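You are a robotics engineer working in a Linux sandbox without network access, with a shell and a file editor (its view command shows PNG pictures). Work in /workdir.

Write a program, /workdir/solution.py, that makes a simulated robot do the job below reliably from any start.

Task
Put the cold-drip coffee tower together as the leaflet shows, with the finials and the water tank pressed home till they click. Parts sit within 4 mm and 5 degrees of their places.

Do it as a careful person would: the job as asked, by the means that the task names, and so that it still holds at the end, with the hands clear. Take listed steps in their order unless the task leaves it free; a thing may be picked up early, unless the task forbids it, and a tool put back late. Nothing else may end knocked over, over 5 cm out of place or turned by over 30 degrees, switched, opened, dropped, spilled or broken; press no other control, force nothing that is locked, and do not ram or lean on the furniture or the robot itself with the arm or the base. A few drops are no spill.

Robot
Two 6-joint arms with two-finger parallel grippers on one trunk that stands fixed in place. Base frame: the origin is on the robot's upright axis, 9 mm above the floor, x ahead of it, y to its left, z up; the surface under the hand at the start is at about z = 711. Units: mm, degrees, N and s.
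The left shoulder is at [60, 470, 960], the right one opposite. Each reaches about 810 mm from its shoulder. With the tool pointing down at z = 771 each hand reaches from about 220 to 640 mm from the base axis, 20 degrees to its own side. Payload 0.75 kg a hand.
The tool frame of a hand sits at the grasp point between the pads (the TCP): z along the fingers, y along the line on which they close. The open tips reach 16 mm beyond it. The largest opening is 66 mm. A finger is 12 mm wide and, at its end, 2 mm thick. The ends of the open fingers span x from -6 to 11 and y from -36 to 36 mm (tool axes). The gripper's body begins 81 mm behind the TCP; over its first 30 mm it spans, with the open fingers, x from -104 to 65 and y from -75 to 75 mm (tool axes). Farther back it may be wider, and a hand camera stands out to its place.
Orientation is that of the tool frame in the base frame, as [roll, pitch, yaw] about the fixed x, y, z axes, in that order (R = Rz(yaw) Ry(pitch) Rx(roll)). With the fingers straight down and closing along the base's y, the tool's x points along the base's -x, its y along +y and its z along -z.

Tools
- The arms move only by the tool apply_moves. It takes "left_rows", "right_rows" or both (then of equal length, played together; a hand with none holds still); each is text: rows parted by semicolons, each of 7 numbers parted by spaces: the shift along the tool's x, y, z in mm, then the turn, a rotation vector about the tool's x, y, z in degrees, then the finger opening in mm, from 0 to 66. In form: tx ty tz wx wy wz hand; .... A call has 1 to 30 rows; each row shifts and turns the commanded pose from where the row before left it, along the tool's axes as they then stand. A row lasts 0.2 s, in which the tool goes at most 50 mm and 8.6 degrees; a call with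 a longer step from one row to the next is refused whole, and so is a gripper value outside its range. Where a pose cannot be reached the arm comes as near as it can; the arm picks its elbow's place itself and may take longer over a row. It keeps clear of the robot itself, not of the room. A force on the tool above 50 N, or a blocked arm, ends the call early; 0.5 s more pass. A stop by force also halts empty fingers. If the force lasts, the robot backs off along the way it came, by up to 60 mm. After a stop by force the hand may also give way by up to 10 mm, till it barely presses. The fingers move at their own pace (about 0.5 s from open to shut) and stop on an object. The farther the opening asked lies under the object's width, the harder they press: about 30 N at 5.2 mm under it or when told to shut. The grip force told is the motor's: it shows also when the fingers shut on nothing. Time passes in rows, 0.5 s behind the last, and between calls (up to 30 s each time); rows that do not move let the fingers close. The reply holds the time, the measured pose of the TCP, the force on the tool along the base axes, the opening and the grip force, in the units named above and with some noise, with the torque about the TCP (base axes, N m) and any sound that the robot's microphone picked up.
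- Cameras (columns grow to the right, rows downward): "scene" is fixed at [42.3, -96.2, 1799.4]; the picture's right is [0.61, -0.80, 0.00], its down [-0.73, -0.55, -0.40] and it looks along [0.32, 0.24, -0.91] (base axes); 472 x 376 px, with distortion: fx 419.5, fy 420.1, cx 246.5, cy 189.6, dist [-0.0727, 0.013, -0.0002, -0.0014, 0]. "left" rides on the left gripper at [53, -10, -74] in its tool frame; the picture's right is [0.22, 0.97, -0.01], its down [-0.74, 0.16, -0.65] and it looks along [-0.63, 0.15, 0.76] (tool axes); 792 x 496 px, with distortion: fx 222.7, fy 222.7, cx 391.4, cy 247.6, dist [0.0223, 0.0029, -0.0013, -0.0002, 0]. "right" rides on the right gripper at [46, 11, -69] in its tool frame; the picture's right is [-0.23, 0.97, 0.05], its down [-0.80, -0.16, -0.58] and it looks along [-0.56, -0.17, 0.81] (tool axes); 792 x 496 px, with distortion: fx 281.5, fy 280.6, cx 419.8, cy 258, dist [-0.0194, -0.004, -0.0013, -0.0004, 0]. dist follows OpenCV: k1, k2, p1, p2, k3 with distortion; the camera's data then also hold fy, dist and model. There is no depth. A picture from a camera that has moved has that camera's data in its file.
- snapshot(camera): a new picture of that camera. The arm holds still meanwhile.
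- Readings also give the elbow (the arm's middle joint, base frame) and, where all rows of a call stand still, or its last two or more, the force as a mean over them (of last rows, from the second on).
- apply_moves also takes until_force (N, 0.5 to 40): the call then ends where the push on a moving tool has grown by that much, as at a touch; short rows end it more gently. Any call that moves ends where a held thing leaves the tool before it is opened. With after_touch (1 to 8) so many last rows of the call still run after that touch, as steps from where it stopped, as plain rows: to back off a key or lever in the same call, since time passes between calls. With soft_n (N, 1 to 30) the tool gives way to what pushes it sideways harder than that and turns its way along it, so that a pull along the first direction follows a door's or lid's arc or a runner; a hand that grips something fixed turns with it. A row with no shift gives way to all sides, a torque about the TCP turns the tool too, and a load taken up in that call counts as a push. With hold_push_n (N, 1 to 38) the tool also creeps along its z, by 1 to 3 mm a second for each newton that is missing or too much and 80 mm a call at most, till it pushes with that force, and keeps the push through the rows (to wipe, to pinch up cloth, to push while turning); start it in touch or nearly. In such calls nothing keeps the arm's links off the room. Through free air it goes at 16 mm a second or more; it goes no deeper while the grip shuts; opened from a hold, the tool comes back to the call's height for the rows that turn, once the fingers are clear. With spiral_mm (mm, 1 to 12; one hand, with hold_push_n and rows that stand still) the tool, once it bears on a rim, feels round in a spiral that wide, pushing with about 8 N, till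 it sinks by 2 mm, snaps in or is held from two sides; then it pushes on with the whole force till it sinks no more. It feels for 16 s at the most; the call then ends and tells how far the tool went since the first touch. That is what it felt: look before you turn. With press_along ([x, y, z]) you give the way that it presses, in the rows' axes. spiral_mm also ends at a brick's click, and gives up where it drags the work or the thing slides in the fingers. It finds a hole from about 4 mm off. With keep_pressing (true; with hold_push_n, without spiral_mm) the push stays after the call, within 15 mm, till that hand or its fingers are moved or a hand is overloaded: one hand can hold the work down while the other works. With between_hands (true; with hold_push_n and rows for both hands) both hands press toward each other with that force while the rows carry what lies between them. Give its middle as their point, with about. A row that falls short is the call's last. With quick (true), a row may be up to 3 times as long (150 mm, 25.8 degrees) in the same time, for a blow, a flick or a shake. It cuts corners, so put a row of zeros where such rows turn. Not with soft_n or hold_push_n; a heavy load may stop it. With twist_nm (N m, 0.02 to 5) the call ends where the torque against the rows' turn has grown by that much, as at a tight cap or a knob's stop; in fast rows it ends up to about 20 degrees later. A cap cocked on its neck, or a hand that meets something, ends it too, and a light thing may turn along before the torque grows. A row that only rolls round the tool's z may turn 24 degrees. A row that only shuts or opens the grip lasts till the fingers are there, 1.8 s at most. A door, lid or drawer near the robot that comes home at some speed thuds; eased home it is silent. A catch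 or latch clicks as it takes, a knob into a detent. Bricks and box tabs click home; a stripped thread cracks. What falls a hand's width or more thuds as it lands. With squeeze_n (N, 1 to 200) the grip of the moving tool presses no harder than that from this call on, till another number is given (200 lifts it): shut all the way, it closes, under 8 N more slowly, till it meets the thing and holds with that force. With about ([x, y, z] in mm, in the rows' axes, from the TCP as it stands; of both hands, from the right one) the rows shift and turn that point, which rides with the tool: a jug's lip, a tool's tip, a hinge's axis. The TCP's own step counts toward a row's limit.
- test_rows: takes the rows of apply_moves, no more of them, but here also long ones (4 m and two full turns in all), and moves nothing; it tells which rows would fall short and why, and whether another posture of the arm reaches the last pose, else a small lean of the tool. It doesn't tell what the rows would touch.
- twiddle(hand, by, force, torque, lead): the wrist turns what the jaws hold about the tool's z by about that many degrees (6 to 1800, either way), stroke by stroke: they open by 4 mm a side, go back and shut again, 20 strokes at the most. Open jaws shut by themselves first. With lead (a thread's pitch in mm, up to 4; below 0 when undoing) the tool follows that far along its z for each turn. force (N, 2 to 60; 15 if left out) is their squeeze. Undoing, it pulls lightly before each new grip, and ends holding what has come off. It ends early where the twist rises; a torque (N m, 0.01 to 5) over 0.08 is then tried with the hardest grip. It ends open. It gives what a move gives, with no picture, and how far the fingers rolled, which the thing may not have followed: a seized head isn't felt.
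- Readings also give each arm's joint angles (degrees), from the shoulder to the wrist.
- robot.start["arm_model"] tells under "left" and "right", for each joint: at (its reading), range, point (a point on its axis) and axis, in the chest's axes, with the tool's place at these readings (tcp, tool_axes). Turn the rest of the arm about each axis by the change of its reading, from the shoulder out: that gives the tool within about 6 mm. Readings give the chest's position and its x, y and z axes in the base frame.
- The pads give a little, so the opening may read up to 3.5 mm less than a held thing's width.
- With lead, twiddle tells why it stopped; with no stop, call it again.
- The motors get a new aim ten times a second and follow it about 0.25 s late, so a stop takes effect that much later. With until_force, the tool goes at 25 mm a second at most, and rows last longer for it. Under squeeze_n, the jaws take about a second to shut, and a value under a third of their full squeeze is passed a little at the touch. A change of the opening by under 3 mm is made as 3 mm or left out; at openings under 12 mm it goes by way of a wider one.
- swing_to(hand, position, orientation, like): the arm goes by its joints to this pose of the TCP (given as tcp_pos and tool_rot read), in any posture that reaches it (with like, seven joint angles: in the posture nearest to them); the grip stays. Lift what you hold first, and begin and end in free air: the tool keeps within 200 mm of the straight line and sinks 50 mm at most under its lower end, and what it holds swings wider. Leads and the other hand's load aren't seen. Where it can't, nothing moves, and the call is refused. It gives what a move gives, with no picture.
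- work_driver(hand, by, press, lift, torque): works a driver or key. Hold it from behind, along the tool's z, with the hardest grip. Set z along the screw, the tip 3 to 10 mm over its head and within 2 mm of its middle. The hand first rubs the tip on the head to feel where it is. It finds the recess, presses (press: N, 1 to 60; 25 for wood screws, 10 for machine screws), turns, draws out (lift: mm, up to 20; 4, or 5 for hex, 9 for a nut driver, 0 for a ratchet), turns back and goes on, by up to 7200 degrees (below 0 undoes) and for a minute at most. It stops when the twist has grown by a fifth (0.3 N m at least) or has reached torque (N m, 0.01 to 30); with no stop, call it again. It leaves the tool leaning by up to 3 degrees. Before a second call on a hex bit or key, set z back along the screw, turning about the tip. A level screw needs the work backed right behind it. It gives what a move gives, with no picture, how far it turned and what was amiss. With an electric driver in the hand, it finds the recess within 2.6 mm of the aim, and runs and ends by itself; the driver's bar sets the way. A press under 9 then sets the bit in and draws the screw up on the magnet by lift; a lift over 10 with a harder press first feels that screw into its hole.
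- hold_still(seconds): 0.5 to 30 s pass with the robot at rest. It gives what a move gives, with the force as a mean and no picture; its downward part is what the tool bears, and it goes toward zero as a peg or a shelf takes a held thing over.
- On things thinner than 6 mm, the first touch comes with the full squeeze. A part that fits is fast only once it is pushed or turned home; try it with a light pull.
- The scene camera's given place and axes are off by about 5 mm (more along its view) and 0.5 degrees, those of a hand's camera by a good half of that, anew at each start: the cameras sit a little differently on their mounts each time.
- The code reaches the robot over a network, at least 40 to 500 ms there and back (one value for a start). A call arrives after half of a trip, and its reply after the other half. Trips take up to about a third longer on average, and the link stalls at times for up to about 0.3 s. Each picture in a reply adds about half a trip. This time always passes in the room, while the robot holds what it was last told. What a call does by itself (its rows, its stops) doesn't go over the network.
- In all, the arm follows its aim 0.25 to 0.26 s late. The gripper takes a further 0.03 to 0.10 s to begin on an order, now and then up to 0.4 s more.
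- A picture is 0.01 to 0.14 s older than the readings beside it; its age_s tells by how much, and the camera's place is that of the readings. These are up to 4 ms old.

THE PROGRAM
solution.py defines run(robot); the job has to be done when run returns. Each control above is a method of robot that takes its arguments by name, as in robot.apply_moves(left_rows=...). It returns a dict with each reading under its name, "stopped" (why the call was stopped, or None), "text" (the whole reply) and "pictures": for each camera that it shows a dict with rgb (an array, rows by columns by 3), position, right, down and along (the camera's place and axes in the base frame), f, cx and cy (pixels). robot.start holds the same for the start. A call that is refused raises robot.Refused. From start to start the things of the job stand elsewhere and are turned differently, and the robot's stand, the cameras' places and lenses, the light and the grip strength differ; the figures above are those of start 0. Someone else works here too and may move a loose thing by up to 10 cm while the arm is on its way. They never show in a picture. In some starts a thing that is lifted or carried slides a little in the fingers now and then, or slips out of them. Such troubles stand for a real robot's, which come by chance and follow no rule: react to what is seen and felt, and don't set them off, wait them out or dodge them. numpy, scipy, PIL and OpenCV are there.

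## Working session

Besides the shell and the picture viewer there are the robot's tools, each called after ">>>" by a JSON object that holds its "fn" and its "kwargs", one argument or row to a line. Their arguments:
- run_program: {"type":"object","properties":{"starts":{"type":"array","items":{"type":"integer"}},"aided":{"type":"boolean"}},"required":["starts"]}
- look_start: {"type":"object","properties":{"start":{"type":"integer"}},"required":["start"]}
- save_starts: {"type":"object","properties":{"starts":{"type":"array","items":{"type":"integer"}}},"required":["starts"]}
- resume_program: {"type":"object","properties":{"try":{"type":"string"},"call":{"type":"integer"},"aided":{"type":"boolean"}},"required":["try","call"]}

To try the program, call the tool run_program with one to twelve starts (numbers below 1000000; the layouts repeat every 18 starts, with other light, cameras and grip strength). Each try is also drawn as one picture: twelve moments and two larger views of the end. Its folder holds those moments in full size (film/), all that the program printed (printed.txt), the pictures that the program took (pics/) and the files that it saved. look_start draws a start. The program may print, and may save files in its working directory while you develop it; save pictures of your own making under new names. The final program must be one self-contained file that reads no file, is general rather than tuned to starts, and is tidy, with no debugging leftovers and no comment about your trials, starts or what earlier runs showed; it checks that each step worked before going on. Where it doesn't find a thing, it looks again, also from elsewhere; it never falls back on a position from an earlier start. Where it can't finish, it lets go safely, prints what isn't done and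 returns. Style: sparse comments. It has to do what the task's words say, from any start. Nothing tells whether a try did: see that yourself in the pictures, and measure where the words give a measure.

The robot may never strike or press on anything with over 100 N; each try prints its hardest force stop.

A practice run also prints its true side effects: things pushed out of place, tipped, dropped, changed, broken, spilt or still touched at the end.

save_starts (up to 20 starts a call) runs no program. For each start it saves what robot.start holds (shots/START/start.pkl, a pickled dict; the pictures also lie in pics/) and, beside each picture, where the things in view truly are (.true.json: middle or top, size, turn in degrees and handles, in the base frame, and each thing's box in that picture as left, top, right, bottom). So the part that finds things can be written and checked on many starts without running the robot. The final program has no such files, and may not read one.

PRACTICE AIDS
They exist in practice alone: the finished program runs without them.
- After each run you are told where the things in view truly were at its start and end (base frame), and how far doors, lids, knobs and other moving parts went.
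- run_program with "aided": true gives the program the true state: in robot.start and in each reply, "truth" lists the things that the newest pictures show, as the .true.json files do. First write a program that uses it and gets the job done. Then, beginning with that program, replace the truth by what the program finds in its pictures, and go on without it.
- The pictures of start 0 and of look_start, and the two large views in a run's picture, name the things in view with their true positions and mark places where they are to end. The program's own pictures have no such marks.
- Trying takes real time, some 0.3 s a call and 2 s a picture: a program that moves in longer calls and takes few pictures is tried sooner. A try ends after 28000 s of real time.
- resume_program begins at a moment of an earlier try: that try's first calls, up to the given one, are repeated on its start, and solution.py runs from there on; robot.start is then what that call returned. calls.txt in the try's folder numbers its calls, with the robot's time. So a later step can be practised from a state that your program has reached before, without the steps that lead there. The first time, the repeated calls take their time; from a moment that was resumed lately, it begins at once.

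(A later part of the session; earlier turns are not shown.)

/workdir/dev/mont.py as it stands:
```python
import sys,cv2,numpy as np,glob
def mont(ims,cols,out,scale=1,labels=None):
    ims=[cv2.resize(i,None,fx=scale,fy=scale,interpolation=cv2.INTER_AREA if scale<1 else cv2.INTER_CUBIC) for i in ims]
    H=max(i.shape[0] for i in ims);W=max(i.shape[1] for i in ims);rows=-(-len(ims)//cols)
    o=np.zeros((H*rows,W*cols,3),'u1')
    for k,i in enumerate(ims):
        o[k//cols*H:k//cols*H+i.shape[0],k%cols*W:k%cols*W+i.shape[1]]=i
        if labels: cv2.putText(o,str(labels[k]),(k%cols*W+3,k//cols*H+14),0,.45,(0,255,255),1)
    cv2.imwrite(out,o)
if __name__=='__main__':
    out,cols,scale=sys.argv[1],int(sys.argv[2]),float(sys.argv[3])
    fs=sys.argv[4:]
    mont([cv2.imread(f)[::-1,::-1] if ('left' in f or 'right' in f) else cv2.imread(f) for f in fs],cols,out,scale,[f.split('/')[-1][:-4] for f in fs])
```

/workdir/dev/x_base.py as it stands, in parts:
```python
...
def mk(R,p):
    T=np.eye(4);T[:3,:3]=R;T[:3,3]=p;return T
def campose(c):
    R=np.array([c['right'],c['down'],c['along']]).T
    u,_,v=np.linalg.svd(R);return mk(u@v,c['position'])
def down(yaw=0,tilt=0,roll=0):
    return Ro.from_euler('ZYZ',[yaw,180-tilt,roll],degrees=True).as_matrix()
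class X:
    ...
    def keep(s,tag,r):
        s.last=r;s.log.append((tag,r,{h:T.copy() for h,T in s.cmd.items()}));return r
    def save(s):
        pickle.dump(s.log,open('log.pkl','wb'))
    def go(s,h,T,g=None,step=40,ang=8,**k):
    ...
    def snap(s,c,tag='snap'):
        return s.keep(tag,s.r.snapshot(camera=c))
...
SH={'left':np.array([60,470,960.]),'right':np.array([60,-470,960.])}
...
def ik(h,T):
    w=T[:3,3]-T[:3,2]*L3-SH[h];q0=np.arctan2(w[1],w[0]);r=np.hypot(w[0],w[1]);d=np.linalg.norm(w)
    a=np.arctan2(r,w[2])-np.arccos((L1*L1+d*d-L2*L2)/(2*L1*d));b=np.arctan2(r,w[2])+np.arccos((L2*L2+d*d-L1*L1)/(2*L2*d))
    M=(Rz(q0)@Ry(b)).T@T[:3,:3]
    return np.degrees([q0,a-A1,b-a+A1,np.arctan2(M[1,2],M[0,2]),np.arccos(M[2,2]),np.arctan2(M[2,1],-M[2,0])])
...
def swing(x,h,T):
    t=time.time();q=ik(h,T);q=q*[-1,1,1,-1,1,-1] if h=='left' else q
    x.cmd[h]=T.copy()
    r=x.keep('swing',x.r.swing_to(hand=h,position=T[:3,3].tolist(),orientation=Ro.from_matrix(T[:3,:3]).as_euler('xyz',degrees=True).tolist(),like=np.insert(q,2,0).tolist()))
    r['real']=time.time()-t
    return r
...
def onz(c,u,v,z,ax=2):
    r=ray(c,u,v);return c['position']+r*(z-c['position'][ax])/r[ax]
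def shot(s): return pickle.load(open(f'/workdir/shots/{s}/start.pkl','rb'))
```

View /workdir/v/a.png

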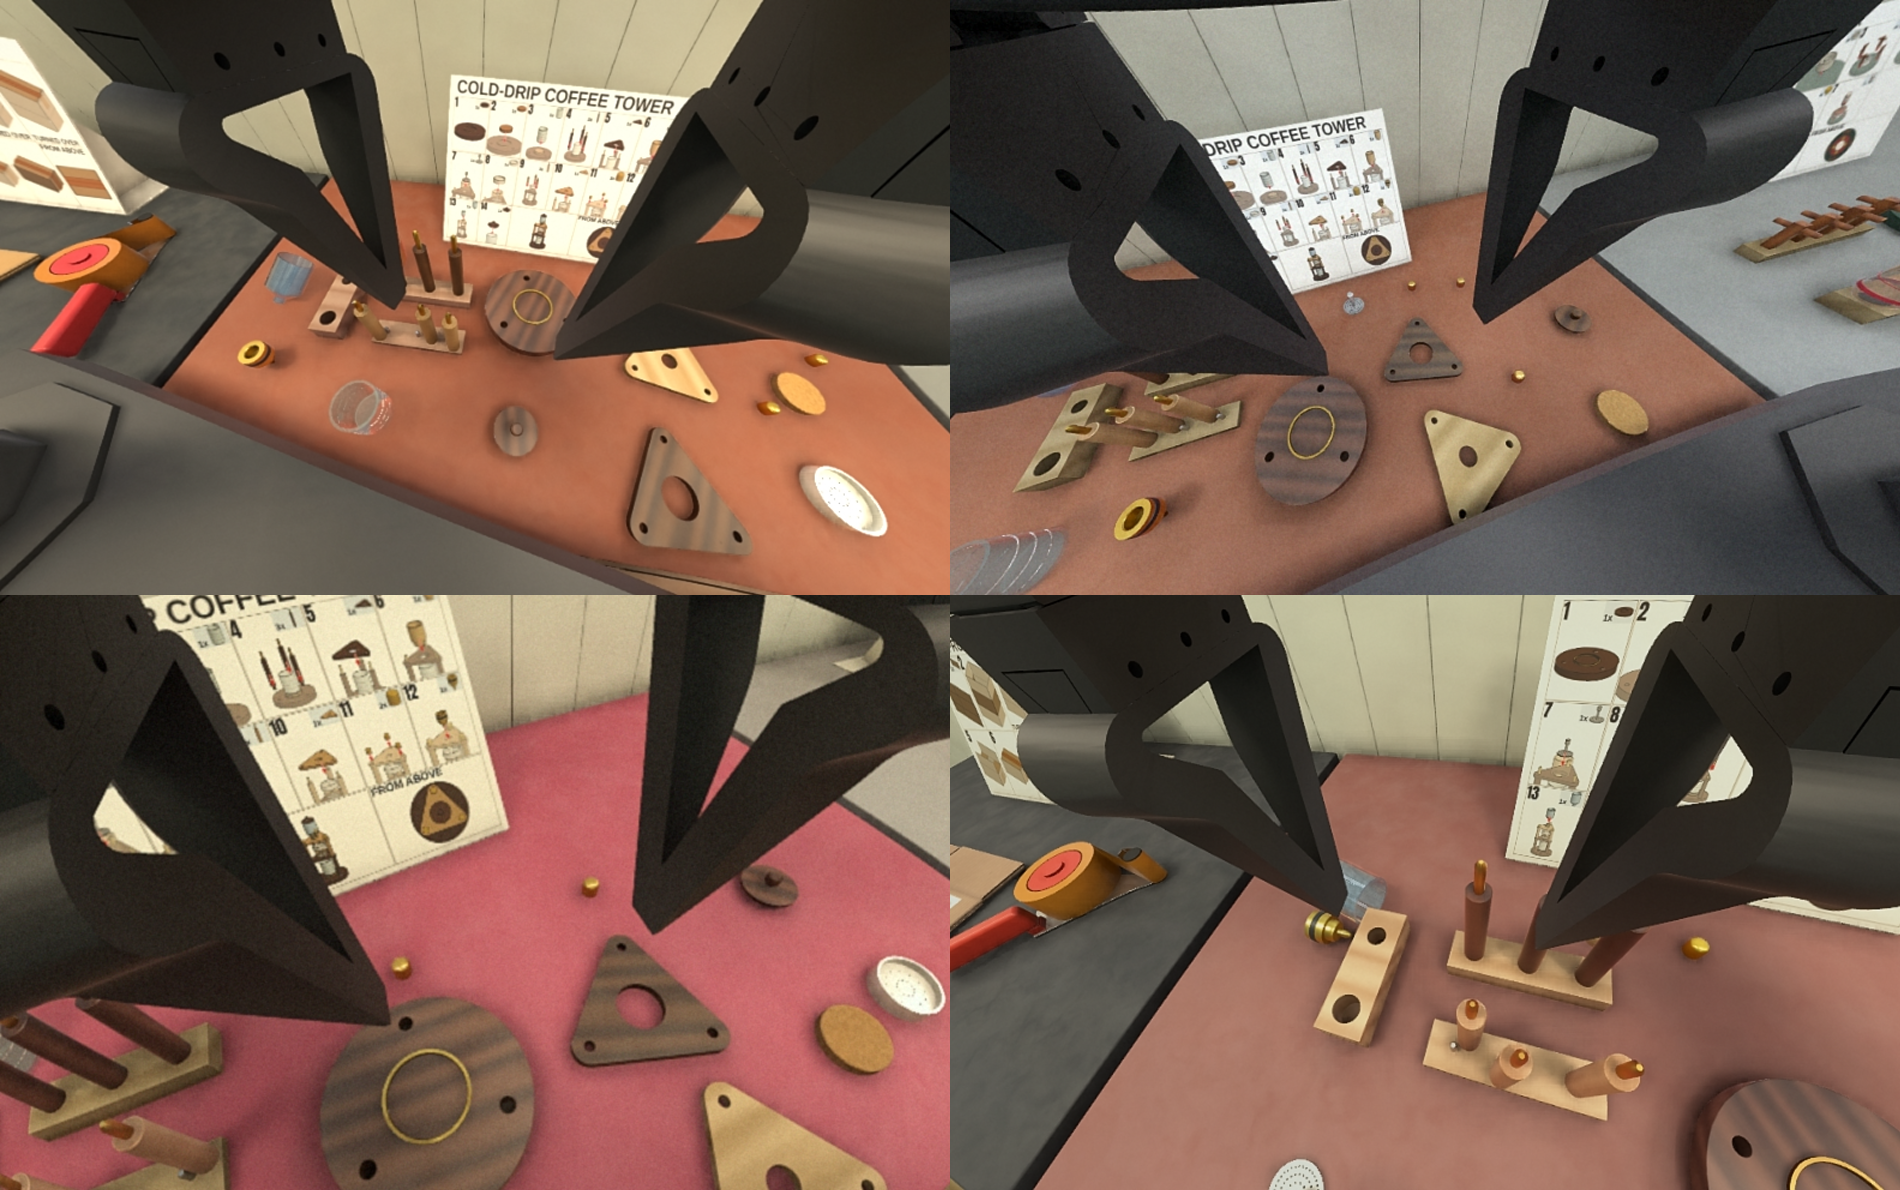

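```bash
cd /workdir; cat dev/x_base.py > solution.py; cat >> solution.py <<'E'
def cloud():
    P=[]
    for z in np.arange(16,-82,-12):
        f=(16-z)/97
        for sx in(-1,0,1):
            for y in (33,36+f*39):
                P+=[(sx*(8+f*25),y,z),(sx*(8+f*25),-y,z)]
    for z in(-81,-111):
        P+=[(x,y,z) for x in np.linspace(-104,65,9) for y in np.linspace(-75,75,8)]
    for z in(-140,-170,-200,-230): P+=[(x,y,z) for x in(-45,0,45) for y in(-45,0,45)]
    return np.array(P,float)
CL=cloud()
def ok(h,T,th,tz,m=30):
    with np.errstate(invalid='ignore'): q=ik(h,T)
    if not np.all(np.isfinite(q)) or q[1]>62 or q[2]<25 or q[2]>160 or not 15<q[4]<100 or abs(q[3])>80 or abs(q[5])>150: return False
    P=CL@T[:3,:3].T+T[:3,3]
    if P[:,2].min()<tz+m or np.any((P[:,0]<170+m)&(P[:,2]<835+m)): return False
    b=[t for t in th if t['name']=='tower base'][0]['centre']
    if np.any((abs(P[:,1]-b[1])<300)&(P[:,0]>575-m+(P[:,2]-tz)*.65)&(P[:,2]<tz+290)): return False
    for t in th:
        if np.any((np.hypot(*(P[:,:2]-t['centre'][:2]).T)<max(t['size'][:2])/2+m)&(P[:,2]<t['foot_top_z'][1]+m)): return False
    return True
def run(robot):
    x=X(robot);th=[]
    import io,contextlib,json
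    def see(r):
        for t in r.get('truth',[]):
            if not any(u['name']==t['name'] and np.linalg.norm(np.subtract(u['centre'],t['centre']))<8 for u in th): th.append(t)
    def path(h,A,B):
        rv=Ro.from_matrix(A[:3,:3].T@B[:3,:3]).as_rotvec()
        return all(ok(h,mk(A[:3,:3]@Ro.from_rotvec(rv*f).as_matrix(),A[:3,3]*(1-f)+B[:3,3]*f),th,tz,28) for f in np.linspace(0,1,15))
    see(robot.start);tz=min(t['foot_top_z'][0] for t in th)
    rng=np.random.default_rng(1);t0=time.time();tp=0;n=0
    try:
      with contextlib.redirect_stdout(io.StringIO()):
        home={h:mk(down(0,10),[380,SH[h][1],1040]) for h in SH}
        for h in SH: swing(x,h,home[h]);see(x.snap(h))
        see(x.snap('scene'))
        for h in SH:
            i=0
            while i<len(th):
                t=th[i];i+=1;c=np.array(t['centre'])
                base=t['name']=='tower base'
                if not base and (c[1]>0)!=(h=='left'): continue
                for k in range(10 if base else 1 if 'post' in t['name'] else 3):
                    for it in range(400):
                        az=np.degrees(np.arctan2(*(c-SH[h])[1::-1]))+rng.uniform(-35,35)
                        R=down(az,rng.uniform(0,30) if k%2==0 and it<200 else rng.uniform(25,70),rng.uniform(-1,1)*(20 if k%2 else 70))
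                        Rc=R@x.mount[h][:3,:3];d=Rc@[rng.uniform(-.3,.3),rng.uniform(-.5,-.15),1];d/=np.linalg.norm(d)
                        T=mk(Rc,c-d*((150+k*12 if base else 100)+it*.5))@np.linalg.inv(x.mount[h])
                        if not ok(h,T,th,tz): continue
                        A=x.cmd[h];A2=A.copy();A2[2,3]=max(A[2,3],960);T2=T.copy();T2[2,3]=max(T[2,3],960)
                        W=[T] if path(h,A,T) else [A2,T2,T] if path(h,A,A2) and path(h,A2,T2) and path(h,T2,T) else None
                        if W: break
                    else: continue
                    for w in W: x.go(h,w,g=[66,66,40,20,0][rng.integers(5)] if base else 66)
                    x.keep('still',robot.hold_still(seconds=.5))
                    a=time.time();r=x.snap(h,t['name']);r['target']=c;see(r);tp+=time.time()-a;n+=1
            A=x.cmd[h].copy();A[2,3]=max(A[2,3],960);x.go(h,A);swing(x,h,home[h])
        swing(x,'right',mk(down(70,50),[300,-120,1100]))
        for g,az,tilt,roll in [(66,-60,0,-30),(66,-60,0,-120),(66,-60,0,60),(20,-60,0,-60),(20,-90,80,0),(20,-40,70,0),(20,-40,70,90)]:
            swing(x,'left',mk(down(az,tilt,roll),[380,80,1000 if tilt<10 else 1050]));x.go('left',x.cmd['left'],g);x.keep('still',robot.hold_still(seconds=.5));x.snap('right','hand')
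      print(time.time()-t0,tp,n)
    finally:
        x.save();json.dump(th,open('things.json','w'))
E
```

```text
(no output)
```

>>> {"fn": "run_program", "kwargs": {
  "starts": [14,16,9,3,0,7],
  "aided": true
}}

```text
start 14: the program ran to its end; ended at 311 s after 243 calls; force stops 0; side effects: none; picture: runs/007_start14/film.png
truly, at the start (base frame, mm): tower base middle [338.0, -3.0, 727.0], turned -94.0 degrees; cork coaster middle [255.0, -364.0, 720.0], turned -103.0 degrees; coffee beaker middle [209.0, 366.0, 751.0], turned -159.0 degrees; long tower post middle [442.0, 290.0, 801.0], turned -83.0 degrees; short tower post middle [361.0, 186.0, 781.0], turned -80.0 degrees; long tower post middle [449.0, 237.0, 801.0], turned -83.0 degrees; short tower post middle [368.0, 236.0, 781.0], turned -87.0 degrees; long tower post middle [456.0, 183.0, 801.0], turned -83.0 degrees; short tower post middle [353.0, 279.0, 781.0], turned -83.0 degrees; filter shelf middle [430.0, -167.0, 719.0], turned -93.0 degrees; valve shelf middle [248.0, -169.0, 719.0], turned -83.0 degrees; grounds cup middle [232.0, 278.0, 748.0], turned 166.0 degrees; steel sieve middle [529.0, 355.0, 736.0], turned 125.0 degrees; drip spreader middle [588.0, -181.0, 723.0], turned 172.0 degrees; drip valve middle [255.0, 164.0, 739.0], turned -55.0 degrees; tank lid middle [585.0, -331.0, 728.0], turned 156.0 degrees
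truly, at the end (base frame, mm): tower base middle [338.0, -3.0, 727.0], turned -94.0 degrees; cork coaster middle [255.0, -364.0, 720.0], turned -103.0 degrees; coffee beaker middle [209.0, 366.0, 751.0], turned -159.0 degrees; long tower post middle [442.0, 290.0, 801.0], turned -83.0 degrees; short tower post middle [361.0, 186.0, 781.0], turned -80.0 degrees; long tower post middle [449.0, 237.0, 801.0], turned -83.0 degrees; short tower post middle [368.0, 236.0, 781.0], turned -87.0 degrees; long tower post middle [456.0, 183.0, 801.0], turned -83.0 degrees; short tower post middle [353.0, 279.0, 781.0], turned -83.0 degrees; filter shelf middle [430.0, -167.0, 719.0], turned -93.0 degrees; valve shelf middle [248.0, -169.0, 719.0], turned -83.0 degrees; grounds cup middle [232.0, 278.0, 748.0], turned 166.0 degrees; steel sieve middle [529.0, 355.0, 736.0], turned 125.0 degrees; drip spreader middle [588.0, -181.0, 723.0], turned 172.0 degrees; drip valve middle [255.0, 164.0, 739.0], turned -55.0 degrees; tank lid middle [585.0, -331.0, 728.0], turned 156.0 degrees
265.3828179836273 45.700798749923706 53

start 16: the program ran to its end; ended at 247 s after 223 calls; force stops 0; side effects: none; picture: runs/007_start16/film.png
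truly, at the start (base frame, mm): tower base middle [362.0, 40.0, 731.0], turned 124.0 degrees; cork coaster middle [265.0, -298.0, 724.0], turned -158.0 degrees; coffee beaker middle [288.0, 322.0, 757.0], turned 25.0 degrees; long tower post middle [561.0, 288.0, 809.0], turned -98.0 degrees; short tower post middle [462.0, 205.0, 788.0], turned -113.0 degrees; long tower post middle [553.0, 232.0, 809.0], turned -98.0 degrees; short tower post middle [464.0, 245.0, 788.0], turned -98.0 degrees; long tower post middle [545.0, 176.0, 809.0], turned -98.0 degrees; short tower post middle [461.0, 291.0, 788.0], turned -109.0 degrees; filter shelf middle [415.0, -178.0, 723.0], turned -92.0 degrees; valve shelf middle [268.0, -146.0, 723.0], turned -98.0 degrees; grounds cup middle [403.0, 429.0, 753.0], turned 44.0 degrees; steel sieve middle [365.0, 218.0, 741.0], turned -62.0 degrees; drip spreader middle [594.0, -233.0, 727.0], turned 52.0 degrees; drip valve middle [537.0, 341.0, 744.0], turned 74.0 degrees; tank lid middle [422.0, -283.0, 733.0], turned -35.0 degrees
truly, at the end (base frame, mm): tower base middle [362.0, 40.0, 731.0], turned 124.0 degrees; cork coaster middle [265.0, -298.0, 724.0], turned -158.0 degrees; coffee beaker middle [288.0, 322.0, 757.0], turned 25.0 degrees; long tower post middle [561.0, 288.0, 809.0], turned -98.0 degrees; short tower post middle [462.0, 205.0, 788.0], turned -113.0 degrees; long tower post middle [553.0, 232.0, 809.0], turned -98.0 degrees; short tower post middle [464.0, 245.0, 788.0], turned -98.0 degrees; long tower post middle [545.0, 176.0, 809.0], turned -98.0 degrees; short tower post middle [461.0, 291.0, 788.0], turned -109.0 degrees; filter shelf middle [415.0, -178.0, 723.0], turned -92.0 degrees;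 valve shelf middle [268.0, -146.0, 723.0], turned -98.0 degrees; grounds cup middle [403.0, 429.0, 753.0], turned 44.0 degrees; steel sieve middle [365.0, 218.0, 741.0], turned -62.0 degrees; drip spreader middle [594.0, -233.0, 727.0], turned 52.0 degrees; drip valve middle [537.0, 341.0, 744.0], turned 74.0 degrees; brass finial middle [507.0, -145.0, 727.0], turned 94.0 degrees
220.89924120903015 42.811121463775635 53

start 9: the program ran to its end; ended at 366 s after 240 calls; force stops 0; side effects: none; picture: runs/007_start9/film.png
truly, at the start (base frame, mm): tower base middle [403.0, 14.0, 723.0], turned -87.0 degrees; cork coaster middle [321.0, -321.0, 717.0], turned -84.0 degrees; coffee beaker middle [553.0, 361.0, 746.0], turned -157.0 degrees; long tower post middle [490.0, 291.0, 791.0], turned -85.0 degrees; short tower post middle [417.0, 176.0, 773.0], turned -78.0 degrees; long tower post middle [494.0, 242.0, 791.0], turned -85.0 degrees; short tower post middle [402.0, 246.0, 773.0], turned -76.0 degrees; long tower post middle [498.0, 193.0, 791.0], turned -85.0 degrees; short tower post middle [400.0, 283.0, 773.0], turned -85.0 degrees; filter shelf middle [425.0, -176.0, 716.0], turned -105.0 degrees; valve shelf middle [279.0, -191.0, 716.0], turned -86.0 degrees; grounds cup middle [284.0, 265.0, 743.0], turned -98.0 degrees; steel sieve middle [360.0, 485.0, 732.0], turned -178.0 degrees; drip spreader middle [336.0, -402.0, 720.0], turned -4.0 degrees; drip valve middle [316.0, 181.0, 734.0], turned -174.0 degrees; tank lid middle [477.0, -373.0, 725.0], turned -135.0 degrees
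truly, at the end (base frame, mm): tower base middle [403.0, 14.0, 723.0], turned -87.0 degrees; cork coaster middle [321.0, -321.0, 717.0], turned -84.0 degrees; coffee beaker middle [553.0, 361.0, 746.0], turned -157.0 degrees; long tower post middle [490.0, 291.0, 791.0], turned -85.0 degrees; short tower post middle [417.0, 176.0, 773.0], turned -78.0 degrees; long tower post middle [494.0, 242.0, 791.0], turned -85.0 degrees; short tower post middle [402.0, 246.0, 773.0], turned -76.0 degrees; long tower post middle [498.0, 193.0, 791.0], turned -85.0 degrees; short tower post middle [400.0, 283.0, 773.0], turned -85.0 degrees; filter shelf middle [425.0, -176.0, 716.0], turned -105.0 degrees; valve shelf middle [279.0, -191.0, 716.0], turned -86.0 degrees; grounds cup middle [284.0, 265.0, 743.0], turned -98.0 degrees; steel sieve middle [360.0, 485.0, 732.0], turned -178.0 degrees; drip spreader middle [336.0, -402.0, 720.0], turned -4.0 degrees; drip valve middle [316.0, 181.0, 734.0], turned -174.0 degrees; tank lid middle [477.0, -373.0, 725.0], turned -135.0 degrees
290.91501545906067 57.407700300216675 56

start 3: the program ran to its end; ended at 246 s after 221 calls; force stops 0; side effects: none; picture: runs/007_start3/film.png
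truly, at the start (base frame, mm): tower base middle [347.0, 1.0, 723.0], turned -151.0 degrees; cork coaster middle [360.0, -335.0, 716.0], turned 19.0 degrees; coffee beaker middle [273.0, 275.0, 747.0], turned -26.0 degrees; long tower post middle [502.0, 263.0, 797.0], turned -95.0 degrees; short tower post middle [403.0, 165.0, 777.0], turned -95.0 degrees; long tower post middle [497.0, 210.0, 797.0], turned -95.0 degrees; short tower post middle [398.0, 228.0, 777.0], turned -105.0 degrees; long tower post middle [493.0, 157.0, 797.0], turned -95.0 degrees; short tower post middle [422.0, 258.0, 777.0], turned -98.0 degrees; filter shelf middle [228.0, -188.0, 715.0], turned -87.0 degrees; valve shelf middle [403.0, -213.0, 715.0], turned -109.0 degrees; grounds cup middle [556.0, 129.0, 744.0], turned 151.0 degrees; steel sieve middle [284.0, 377.0, 732.0], turned -37.0 degrees; drip spreader middle [209.0, -396.0, 719.0], turned 21.0 degrees; drip valve middle [508.0, 425.0, 727.0], turned 172.0 degrees; tank lid middle [455.0, -316.0, 725.0], turned 56.0 degrees
truly, at the end (base frame, mm): tower base middle [347.0, 1.0, 723.0], turned -151.0 degrees; cork coaster middle [360.0, -335.0, 716.0], turned 19.0 degrees; coffee beaker middle [332.0, 290.0, 747.0], turned -26.0 degrees; long tower post middle [502.0, 263.0, 797.0], turned -95.0 degrees; short tower post middle [403.0, 165.0, 777.0], turned -95.0 degrees; long tower post middle [497.0, 210.0, 797.0], turned -95.0 degrees; short tower post middle [398.0, 228.0, 777.0], turned -105.0 degrees; long tower post middle [493.0, 157.0, 797.0], turned -95.0 degrees; short tower post middle [422.0, 258.0, 777.0], turned -98.0 degrees; filter shelf middle [228.0, -188.0, 715.0], turned -87.0 degrees; valve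 shelf middle [403.0, -213.0, 715.0], turned -109.0 degrees; grounds cup middle [556.0, 129.0, 744.0], turned 151.0 degrees; steel sieve middle [284.0, 377.0, 732.0], turned -37.0 degrees; drip spreader middle [209.0, -396.0, 719.0], turned 21.0 degrees; drip valve middle [508.0, 425.0, 727.0], turned 172.0 degrees; brass finial middle [547.0, 39.0, 719.0], turned -143.0 degrees
214.8161962032318 39.769346475601196 53

start 0: the program ran to its end; ended at 344 s after 237 calls; force stops 0; side effects: none; picture: runs/007_start0/film.png
truly, at the start (base frame, mm): tower base middle [432.0, 189.0, 724.0], turned -33.0 degrees; cork coaster middle [533.0, -153.0, 717.0], turned 105.0 degrees; coffee beaker middle [321.0, 566.0, 750.0], turned -93.0 degrees; long tower post middle [543.0, 441.0, 802.0], turned -97.0 degrees; short tower post middle [433.0, 365.0, 781.0], turned -102.0 degrees; long tower post middle [536.0, 385.0, 802.0], turned -97.0 degrees; short tower post middle [440.0, 417.0, 781.0], turned -80.0 degrees; long tower post middle [529.0, 330.0, 802.0], turned -97.0 degrees; short tower post middle [472.0, 438.0, 781.0], turned -99.0 degrees; filter shelf middle [428.0, -44.0, 716.0], turned 164.0 degrees; valve shelf middle [253.0, -10.0, 716.0], turned -93.0 degrees; grounds cup middle [283.0, 443.0, 746.0], turned 50.0 degrees; steel sieve middle [256.0, 300.0, 734.0], turned 68.0 degrees; drip spreader middle [311.0, -159.0, 720.0], turned 86.0 degrees; drip valve middle [484.0, 625.0, 737.0], turned 171.0 degrees; tank lid middle [417.0, -304.0, 726.0], turned -33.0 degrees
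truly, at the end (base frame, mm): tower base middle [432.0, 189.0, 724.0], turned -33.0 degrees; cork coaster middle [533.0, -153.0, 717.0], turned 105.0 degrees; coffee beaker middle [321.0, 566.0, 750.0], turned -93.0 degrees; long tower post middle [543.0, 441.0, 802.0], turned -97.0 degrees; short tower post middle [433.0, 365.0, 781.0], turned -102.0 degrees; long tower post middle [536.0, 385.0, 802.0], turned -97.0 degrees; short tower post middle [440.0, 417.0, 781.0], turned -80.0 degrees; long tower post middle [529.0, 330.0, 802.0], turned -97.0 degrees; short tower post middle [472.0, 438.0, 781.0], turned -99.0 degrees; filter shelf middle [428.0, -44.0, 716.0], turned 164.0 degrees; valve shelf middle [253.0, -10.0, 716.0], turned -93.0 degrees; grounds cup middle [283.0, 443.0, 746.0], turned 50.0 degrees; steel sieve middle [256.0, 300.0, 734.0], turned 68.0 degrees; drip spreader middle [311.0, -159.0, 720.0], turned 86.0 degrees; drip valve middle [484.0, 625.0, 737.0], turned 171.0 degrees; tank lid middle [417.0, -304.0, 726.0], turned -33.0 degrees
278.0367579460144 52.53674912452698 53

start 7: the program ran to its end; ended at 283 s after 243 calls; force stops 0; side effects: none; picture: runs/007_start7/film.png
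truly, at the start (base frame, mm): tower base middle [476.0, 20.0, 728.0], turned 170.0 degrees; cork coaster middle [454.0, -423.0, 721.0], turned -170.0 degrees; coffee beaker middle [237.0, 214.0, 753.0], turned -78.0 degrees; long tower post middle [448.0, 266.0, 804.0], turned -81.0 degrees; short tower post middle [368.0, 134.0, 783.0], turned -87.0 degrees; long tower post middle [457.0, 212.0, 804.0], turned -81.0 degrees; short tower post middle [369.0, 174.0, 783.0], turned -78.0 degrees; long tower post middle [465.0, 159.0, 804.0], turned -81.0 degrees; short tower post middle [348.0, 260.0, 783.0], turned -85.0 degrees; filter shelf middle [255.0, -230.0, 720.0], turned 162.0 degrees; valve shelf middle [441.0, -208.0, 720.0], turned 27.0 degrees; grounds cup middle [507.0, 317.0, 750.0], turned 155.0 degrees; steel sieve middle [611.0, -309.0, 738.0], turned -94.0 degrees; drip spreader middle [321.0, -415.0, 724.0], turned 94.0 degrees; drip valve middle [255.0, 412.0, 740.0], turned -137.0 degrees; tank lid middle [275.0, 6.0, 730.0], turned 18.0 degrees
truly, at the end (base frame, mm): tower base middle [476.0, 20.0, 728.0], turned 170.0 degrees; cork coaster middle [454.0, -423.0, 721.0], turned -170.0 degrees; coffee beaker middle [237.0, 214.0, 753.0], turned -78.0 degrees; long tower post middle [448.0, 266.0, 804.0], turned -81.0 degrees; short tower post middle [368.0, 134.0, 783.0], turned -87.0 degrees; long tower post middle [457.0, 212.0, 804.0], turned -81.0 degrees; short tower post middle [369.0, 174.0, 783.0], turned -78.0 degrees; long tower post middle [465.0, 159.0, 804.0], turned -81.0 degrees; short tower post middle [348.0, 260.0, 783.0], turned -85.0 degrees; filter shelf middle [255.0, -230.0, 720.0], turned 162.0 degrees; valve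 shelf middle [441.0, -208.0, 720.0], turned 27.0 degrees; grounds cup middle [507.0, 317.0, 750.0], turned 155.0 degrees; steel sieve middle [611.0, -309.0, 738.0], turned -94.0 degrees; drip spreader middle [321.0, -415.0, 724.0], turned 94.0 degrees; drip valve middle [255.0, 412.0, 740.0], turned -137.0 degrees; tank lid middle [275.0, 6.0, 730.0], turned 18.0 degrees
245.4490101337433 43.40510535240173 53
```

```bash
df -h /workdir | tail -1; du -sh /workdir/runs/007*
```

```text
/dev/vda        252G  2.2G   80G   3% /
108M	/workdir/runs/007_start0
113M	/workdir/runs/007_start14
116M	/workdir/runs/007_start16
109M	/workdir/runs/007_start3
108M	/workdir/runs/007_start7
116M	/workdir/runs/007_start9
```

```bash
cd /workdir; cat >> dev/x_base.py <<'E'
def proj(c,P,T=None):
    T=campose(c) if T is None else T
    Q=(P-T[:3,3])@T[:3,:3];x,y=Q[...,0]/Q[...,2],Q[...,1]/Q[...,2];k1,k2,p1,p2,_=c['dist'];r=x*x+y*y;f=1+k1*r+k2*r*r
    return np.stack([c['f']*(x*f+2*p1*x*y+p2*(r+2*x*x))+c['cx'],c['fy']*(y*f+p1*(r+2*y*y)+2*p2*x*y)+c['cy']],-1)
def crop(c,at,half,n=380,T=None):
    T=campose(c) if T is None else T
    z=np.array(at)-T[:3,3];z/=np.linalg.norm(z);x=np.cross(z,[0,0,1]);x/=np.linalg.norm(x);y=np.cross(z,x);g=np.linspace(-half,half,n)
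    uv=proj(c,np.array(at)+g[None,:,None]*x+g[:,None,None]*y,T).astype('f4')
    return cv2.remap(np.ascontiguousarray(c['rgb'][...,::-1]),uv[...,0],uv[...,1],cv2.INTER_CUBIC)
E
python3 - <<'E'
import sys,json;sys.path.insert(0,'/workdir/dev')
from x_base import *
from mont import mont
for s in (14,16,9,3,0,7):
    print(s,[(t['name'][6:],t['centre'],t['size'],t['yaw'],t['tilt']) for t in json.load(open(f'/workdir/runs/007_start{s}/things.json')) if t['name'] in('water tank','brass finial')], set(t['name'] for t in json.load(open(f'/workdir/runs/007_start{s}/things.json'))) if s==14 else '')
L=pickle.load(open(f'/workdir/runs/007_start16/log.pkl','rb'))
ims=[];lab=[]
for i,(t,r,c) in enumerate(L):
    if 'target' in r and t!='tower base' and 'left' in r['pictures']:
        ims.append(crop(list(r['pictures'].values())[0],r['target'],90 if 'post' in t else 55,320));lab.append(f'{i} {t}')
mont(ims,6,'/workdir/v/a.png',1,lab)
L=pickle.load(open(f'/workdir/runs/007_start9/log.pkl','rb'))
ims=[];lab=[]
for i,(t,r,c) in enumerate(L):
    if 'target' in r and t!='tower base' and 'right' in r['pictures']:
        ims.append(crop(list(r['pictures'].values())[0],r['target'],80 if 'shelf' in t else 40,320));lab.append(f'{i} {t}')
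mont(ims,6,'/workdir/v/b.png',1,lab)
E
```

```text
14 [] {'tank lid', 'filter shelf', 'coffee beaker', 'long tower post', 'drip valve', 'cork coaster', 'grounds cup', 'steel sieve', 'tower base', 'short tower post', 'valve shelf', 'drip spreader'}
16 [] 
9 [('finial', [545.0, -197.0, 720.0], [17.0, 17.0, 17.0], 116.0, 0)] 
3 [] 
0 [] 
7 [] 
```

View /workdir/v/a.png

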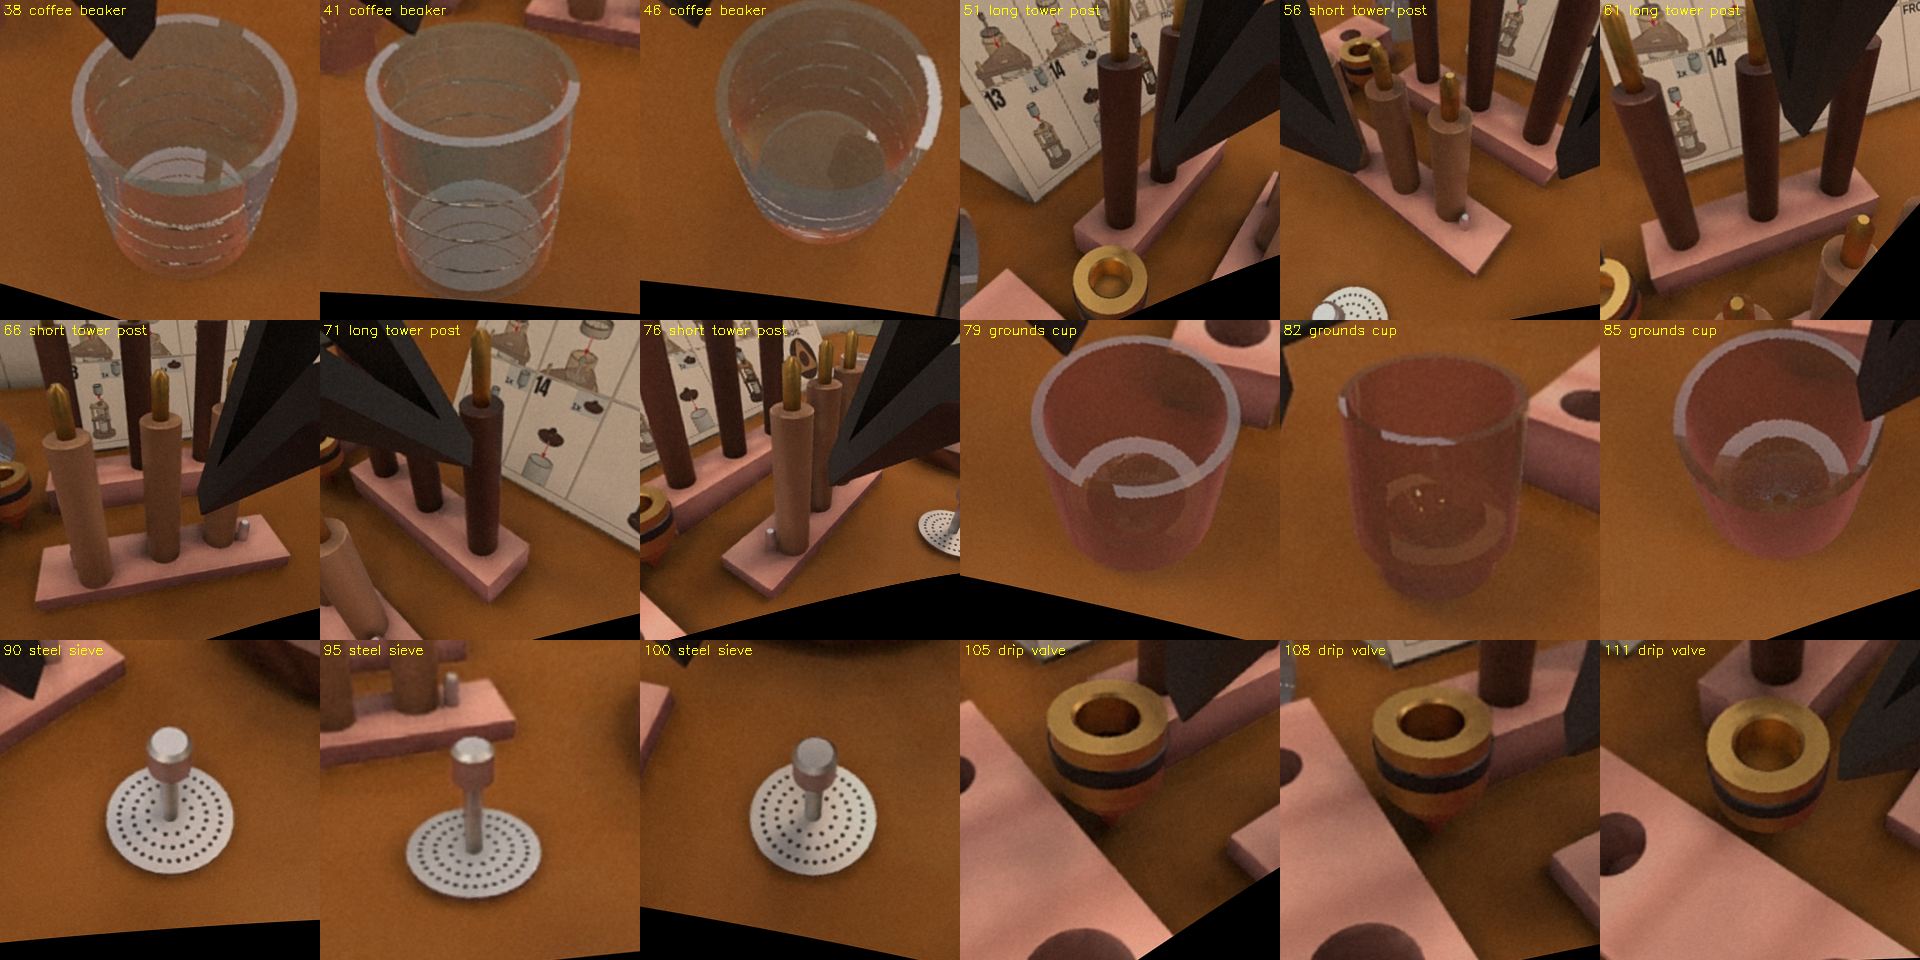

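View /workdir/v/b.png

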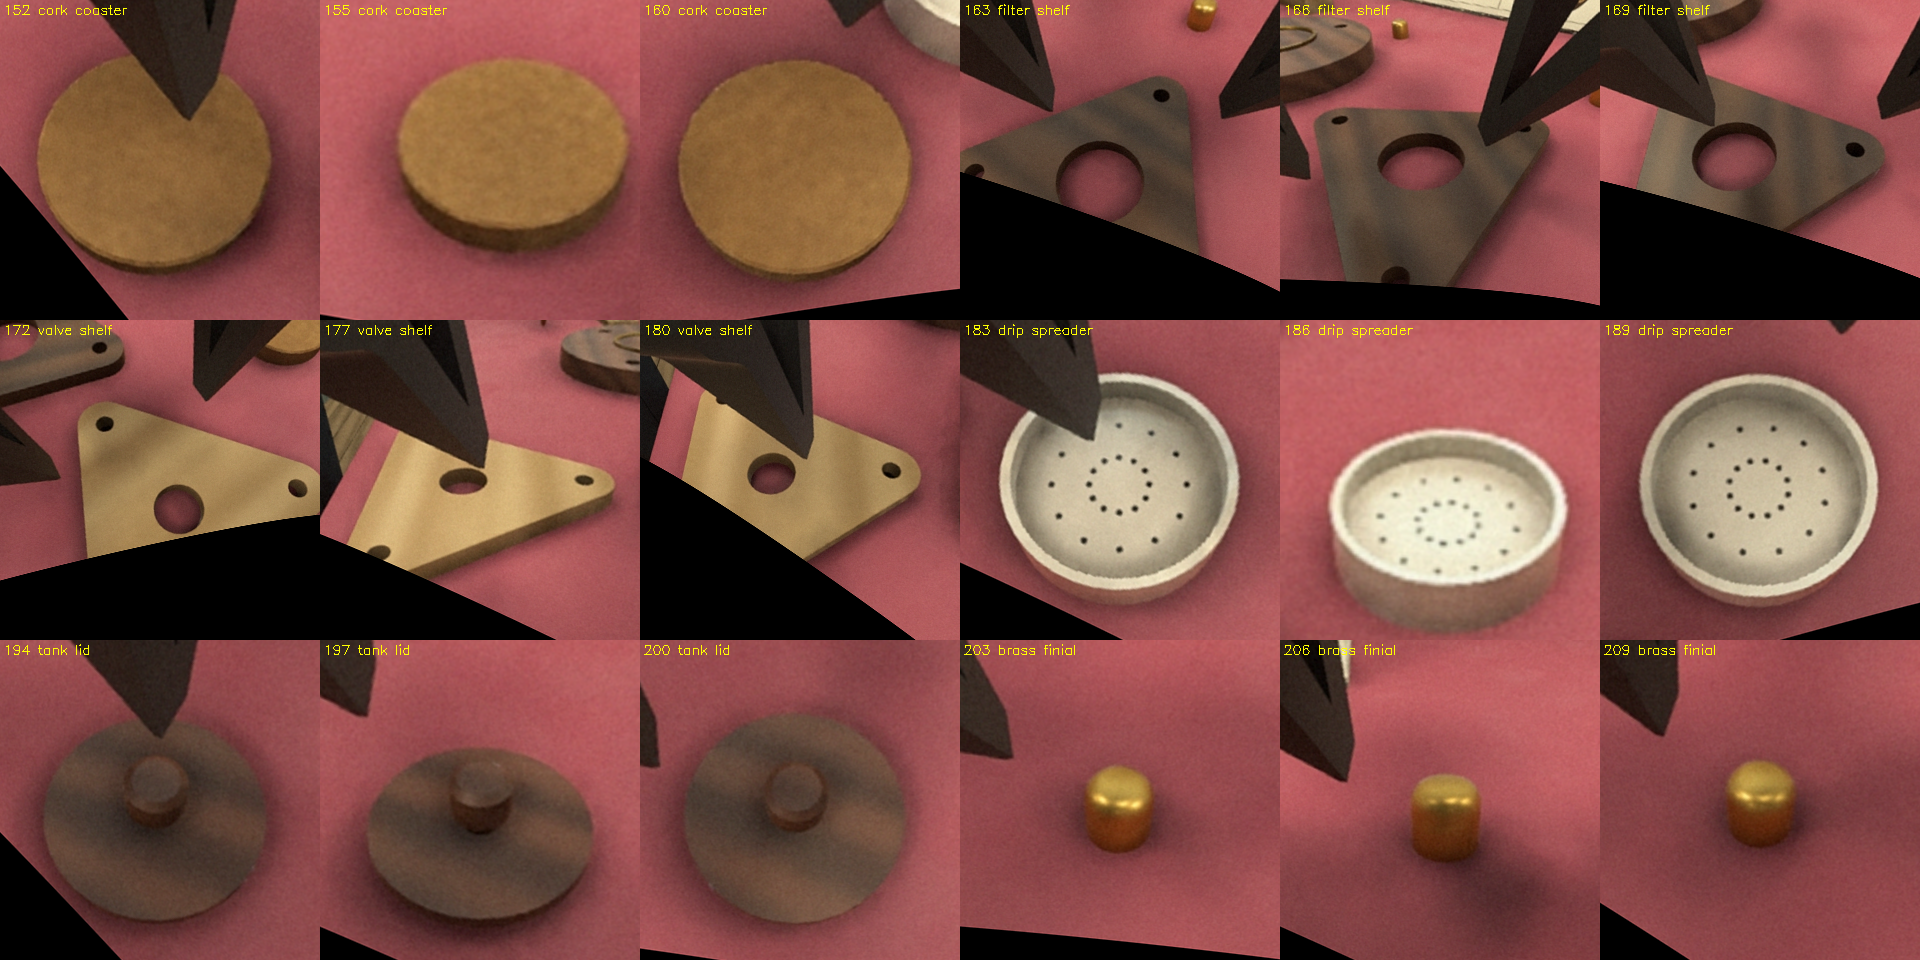

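```bash
cd /workdir; python3 - <<'E'
import sys,json,collections;sys.path.insert(0,'/workdir/dev')
from x_base import *
from mont import mont
S=[0,1,2,3,4,5,6,7,8,9,10,11,13,14,15,16,17]
M=[];
for s in S:
    th=json.load(open(f'shots/{s}/pics/000_scene.true.json'))['things'];d={t['name']:t for t in th}
    names=sorted(d);tz=d['tower base']['foot_top_z'][0]
    if len(names)!=12: print(s,names);continue
    M.append([v for n in names for v in d[n]['size']+[d[n]['foot_top_z'][1]-tz]])
M=np.array(M);m=M.mean(0);sc=M@m/(m@m);k=170/m[names.index('tower base')*4]
print((sc/k).round(3).tolist())
for i,n in enumerate(names): print(n,m[4*i:4*i+4]*k,(M-np.outer(sc,m))[:,4*i:4*i+4].std(0))
ims=[];lab=[]
for s,uv in [(14,(89/1.398,290/1.398)),(0,(209/1.398,202/1.398)),(7,(200/1.398,428/1.398)),(3,None)]:
    at=onz(shot(s)['pictures']['scene'],*uv,740) if uv else np.array([508,425,727.])
    L=pickle.load(open(f'/workdir/runs/007_start{s}/log.pkl','rb'));C=[]
    for i,(t,r,c) in enumerate(L):
        for c in r['pictures'].values():
            u,v=proj(c,at);d=at-c['position']
            if d@c['along']>0 and 50<u<740 and 30<v<190: C.append((np.linalg.norm(d),i,c))
    for d,i,c in sorted(C,key=lambda a:a[0])[:3]: ims.append(crop(c,at,65 if uv else 40,320));lab.append(f'{s} {i}')
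for i,(t,r,c) in enumerate(L):
    if t=='tower base' and len(ims)<18: ims.append(crop(list(r['pictures'].values())[0],r['target'],90,320));lab.append(f'{i}')
mont(ims,6,'/workdir/v/a.png',1,lab)
mont([r['pictures']['right']['rgb'][::-1,::-1,::-1] for t,r,c in L if t=='hand'][:6],3,'v/b.png',.8)
E
```

```text
[1.034, 0.968, 0.979, 0.983, 0.982, 1.041, 1.034, 1.011, 0.964, 0.914, 0.934, 0.923, 1.032, 0.998, 0.929, 1.043, 0.918]
coffee beaker [58.06 58.06 74.6  74.48] [0.23 0.23 0.3  0.48]
cork coaster [62.14 62.14 12.4  12.52] [0.2  0.2  0.29 0.42]
drip spreader [62.14 62.14 17.44 17.62] [0.2  0.2  0.21 0.45]
drip valve [35.23 35.23 49.8  49.32] [0.33 0.33 0.31 1.92]
filter shelf [142.38 127.51  10.43  10.43] [0.28 0.3  0.31 0.49]
grounds cup [55.97 55.97 68.37 68.49] [0.23 0.23 0.27 0.31]
long tower post [ 20.61  20.61 158.61 167.12] [0.28 0.28 0.3  0.29]
short tower post [ 20.61  20.61 114.09 124.4 ] [0.28 0.28 0.26 0.42]
steel sieve [46.38 46.38 45.12 45.24] [0.28 0.28 0.3  0.42]
tank lid [62.14 62.14 28.94 29.06] [0.2  0.2  0.27 0.35]
tower base [170.   170.    25.95  26.01] [0.24 0.24 0.24 0.35]
valve shelf [142.38 127.51  10.43  10.43] [0.28 0.3  0.31 0.49]
```

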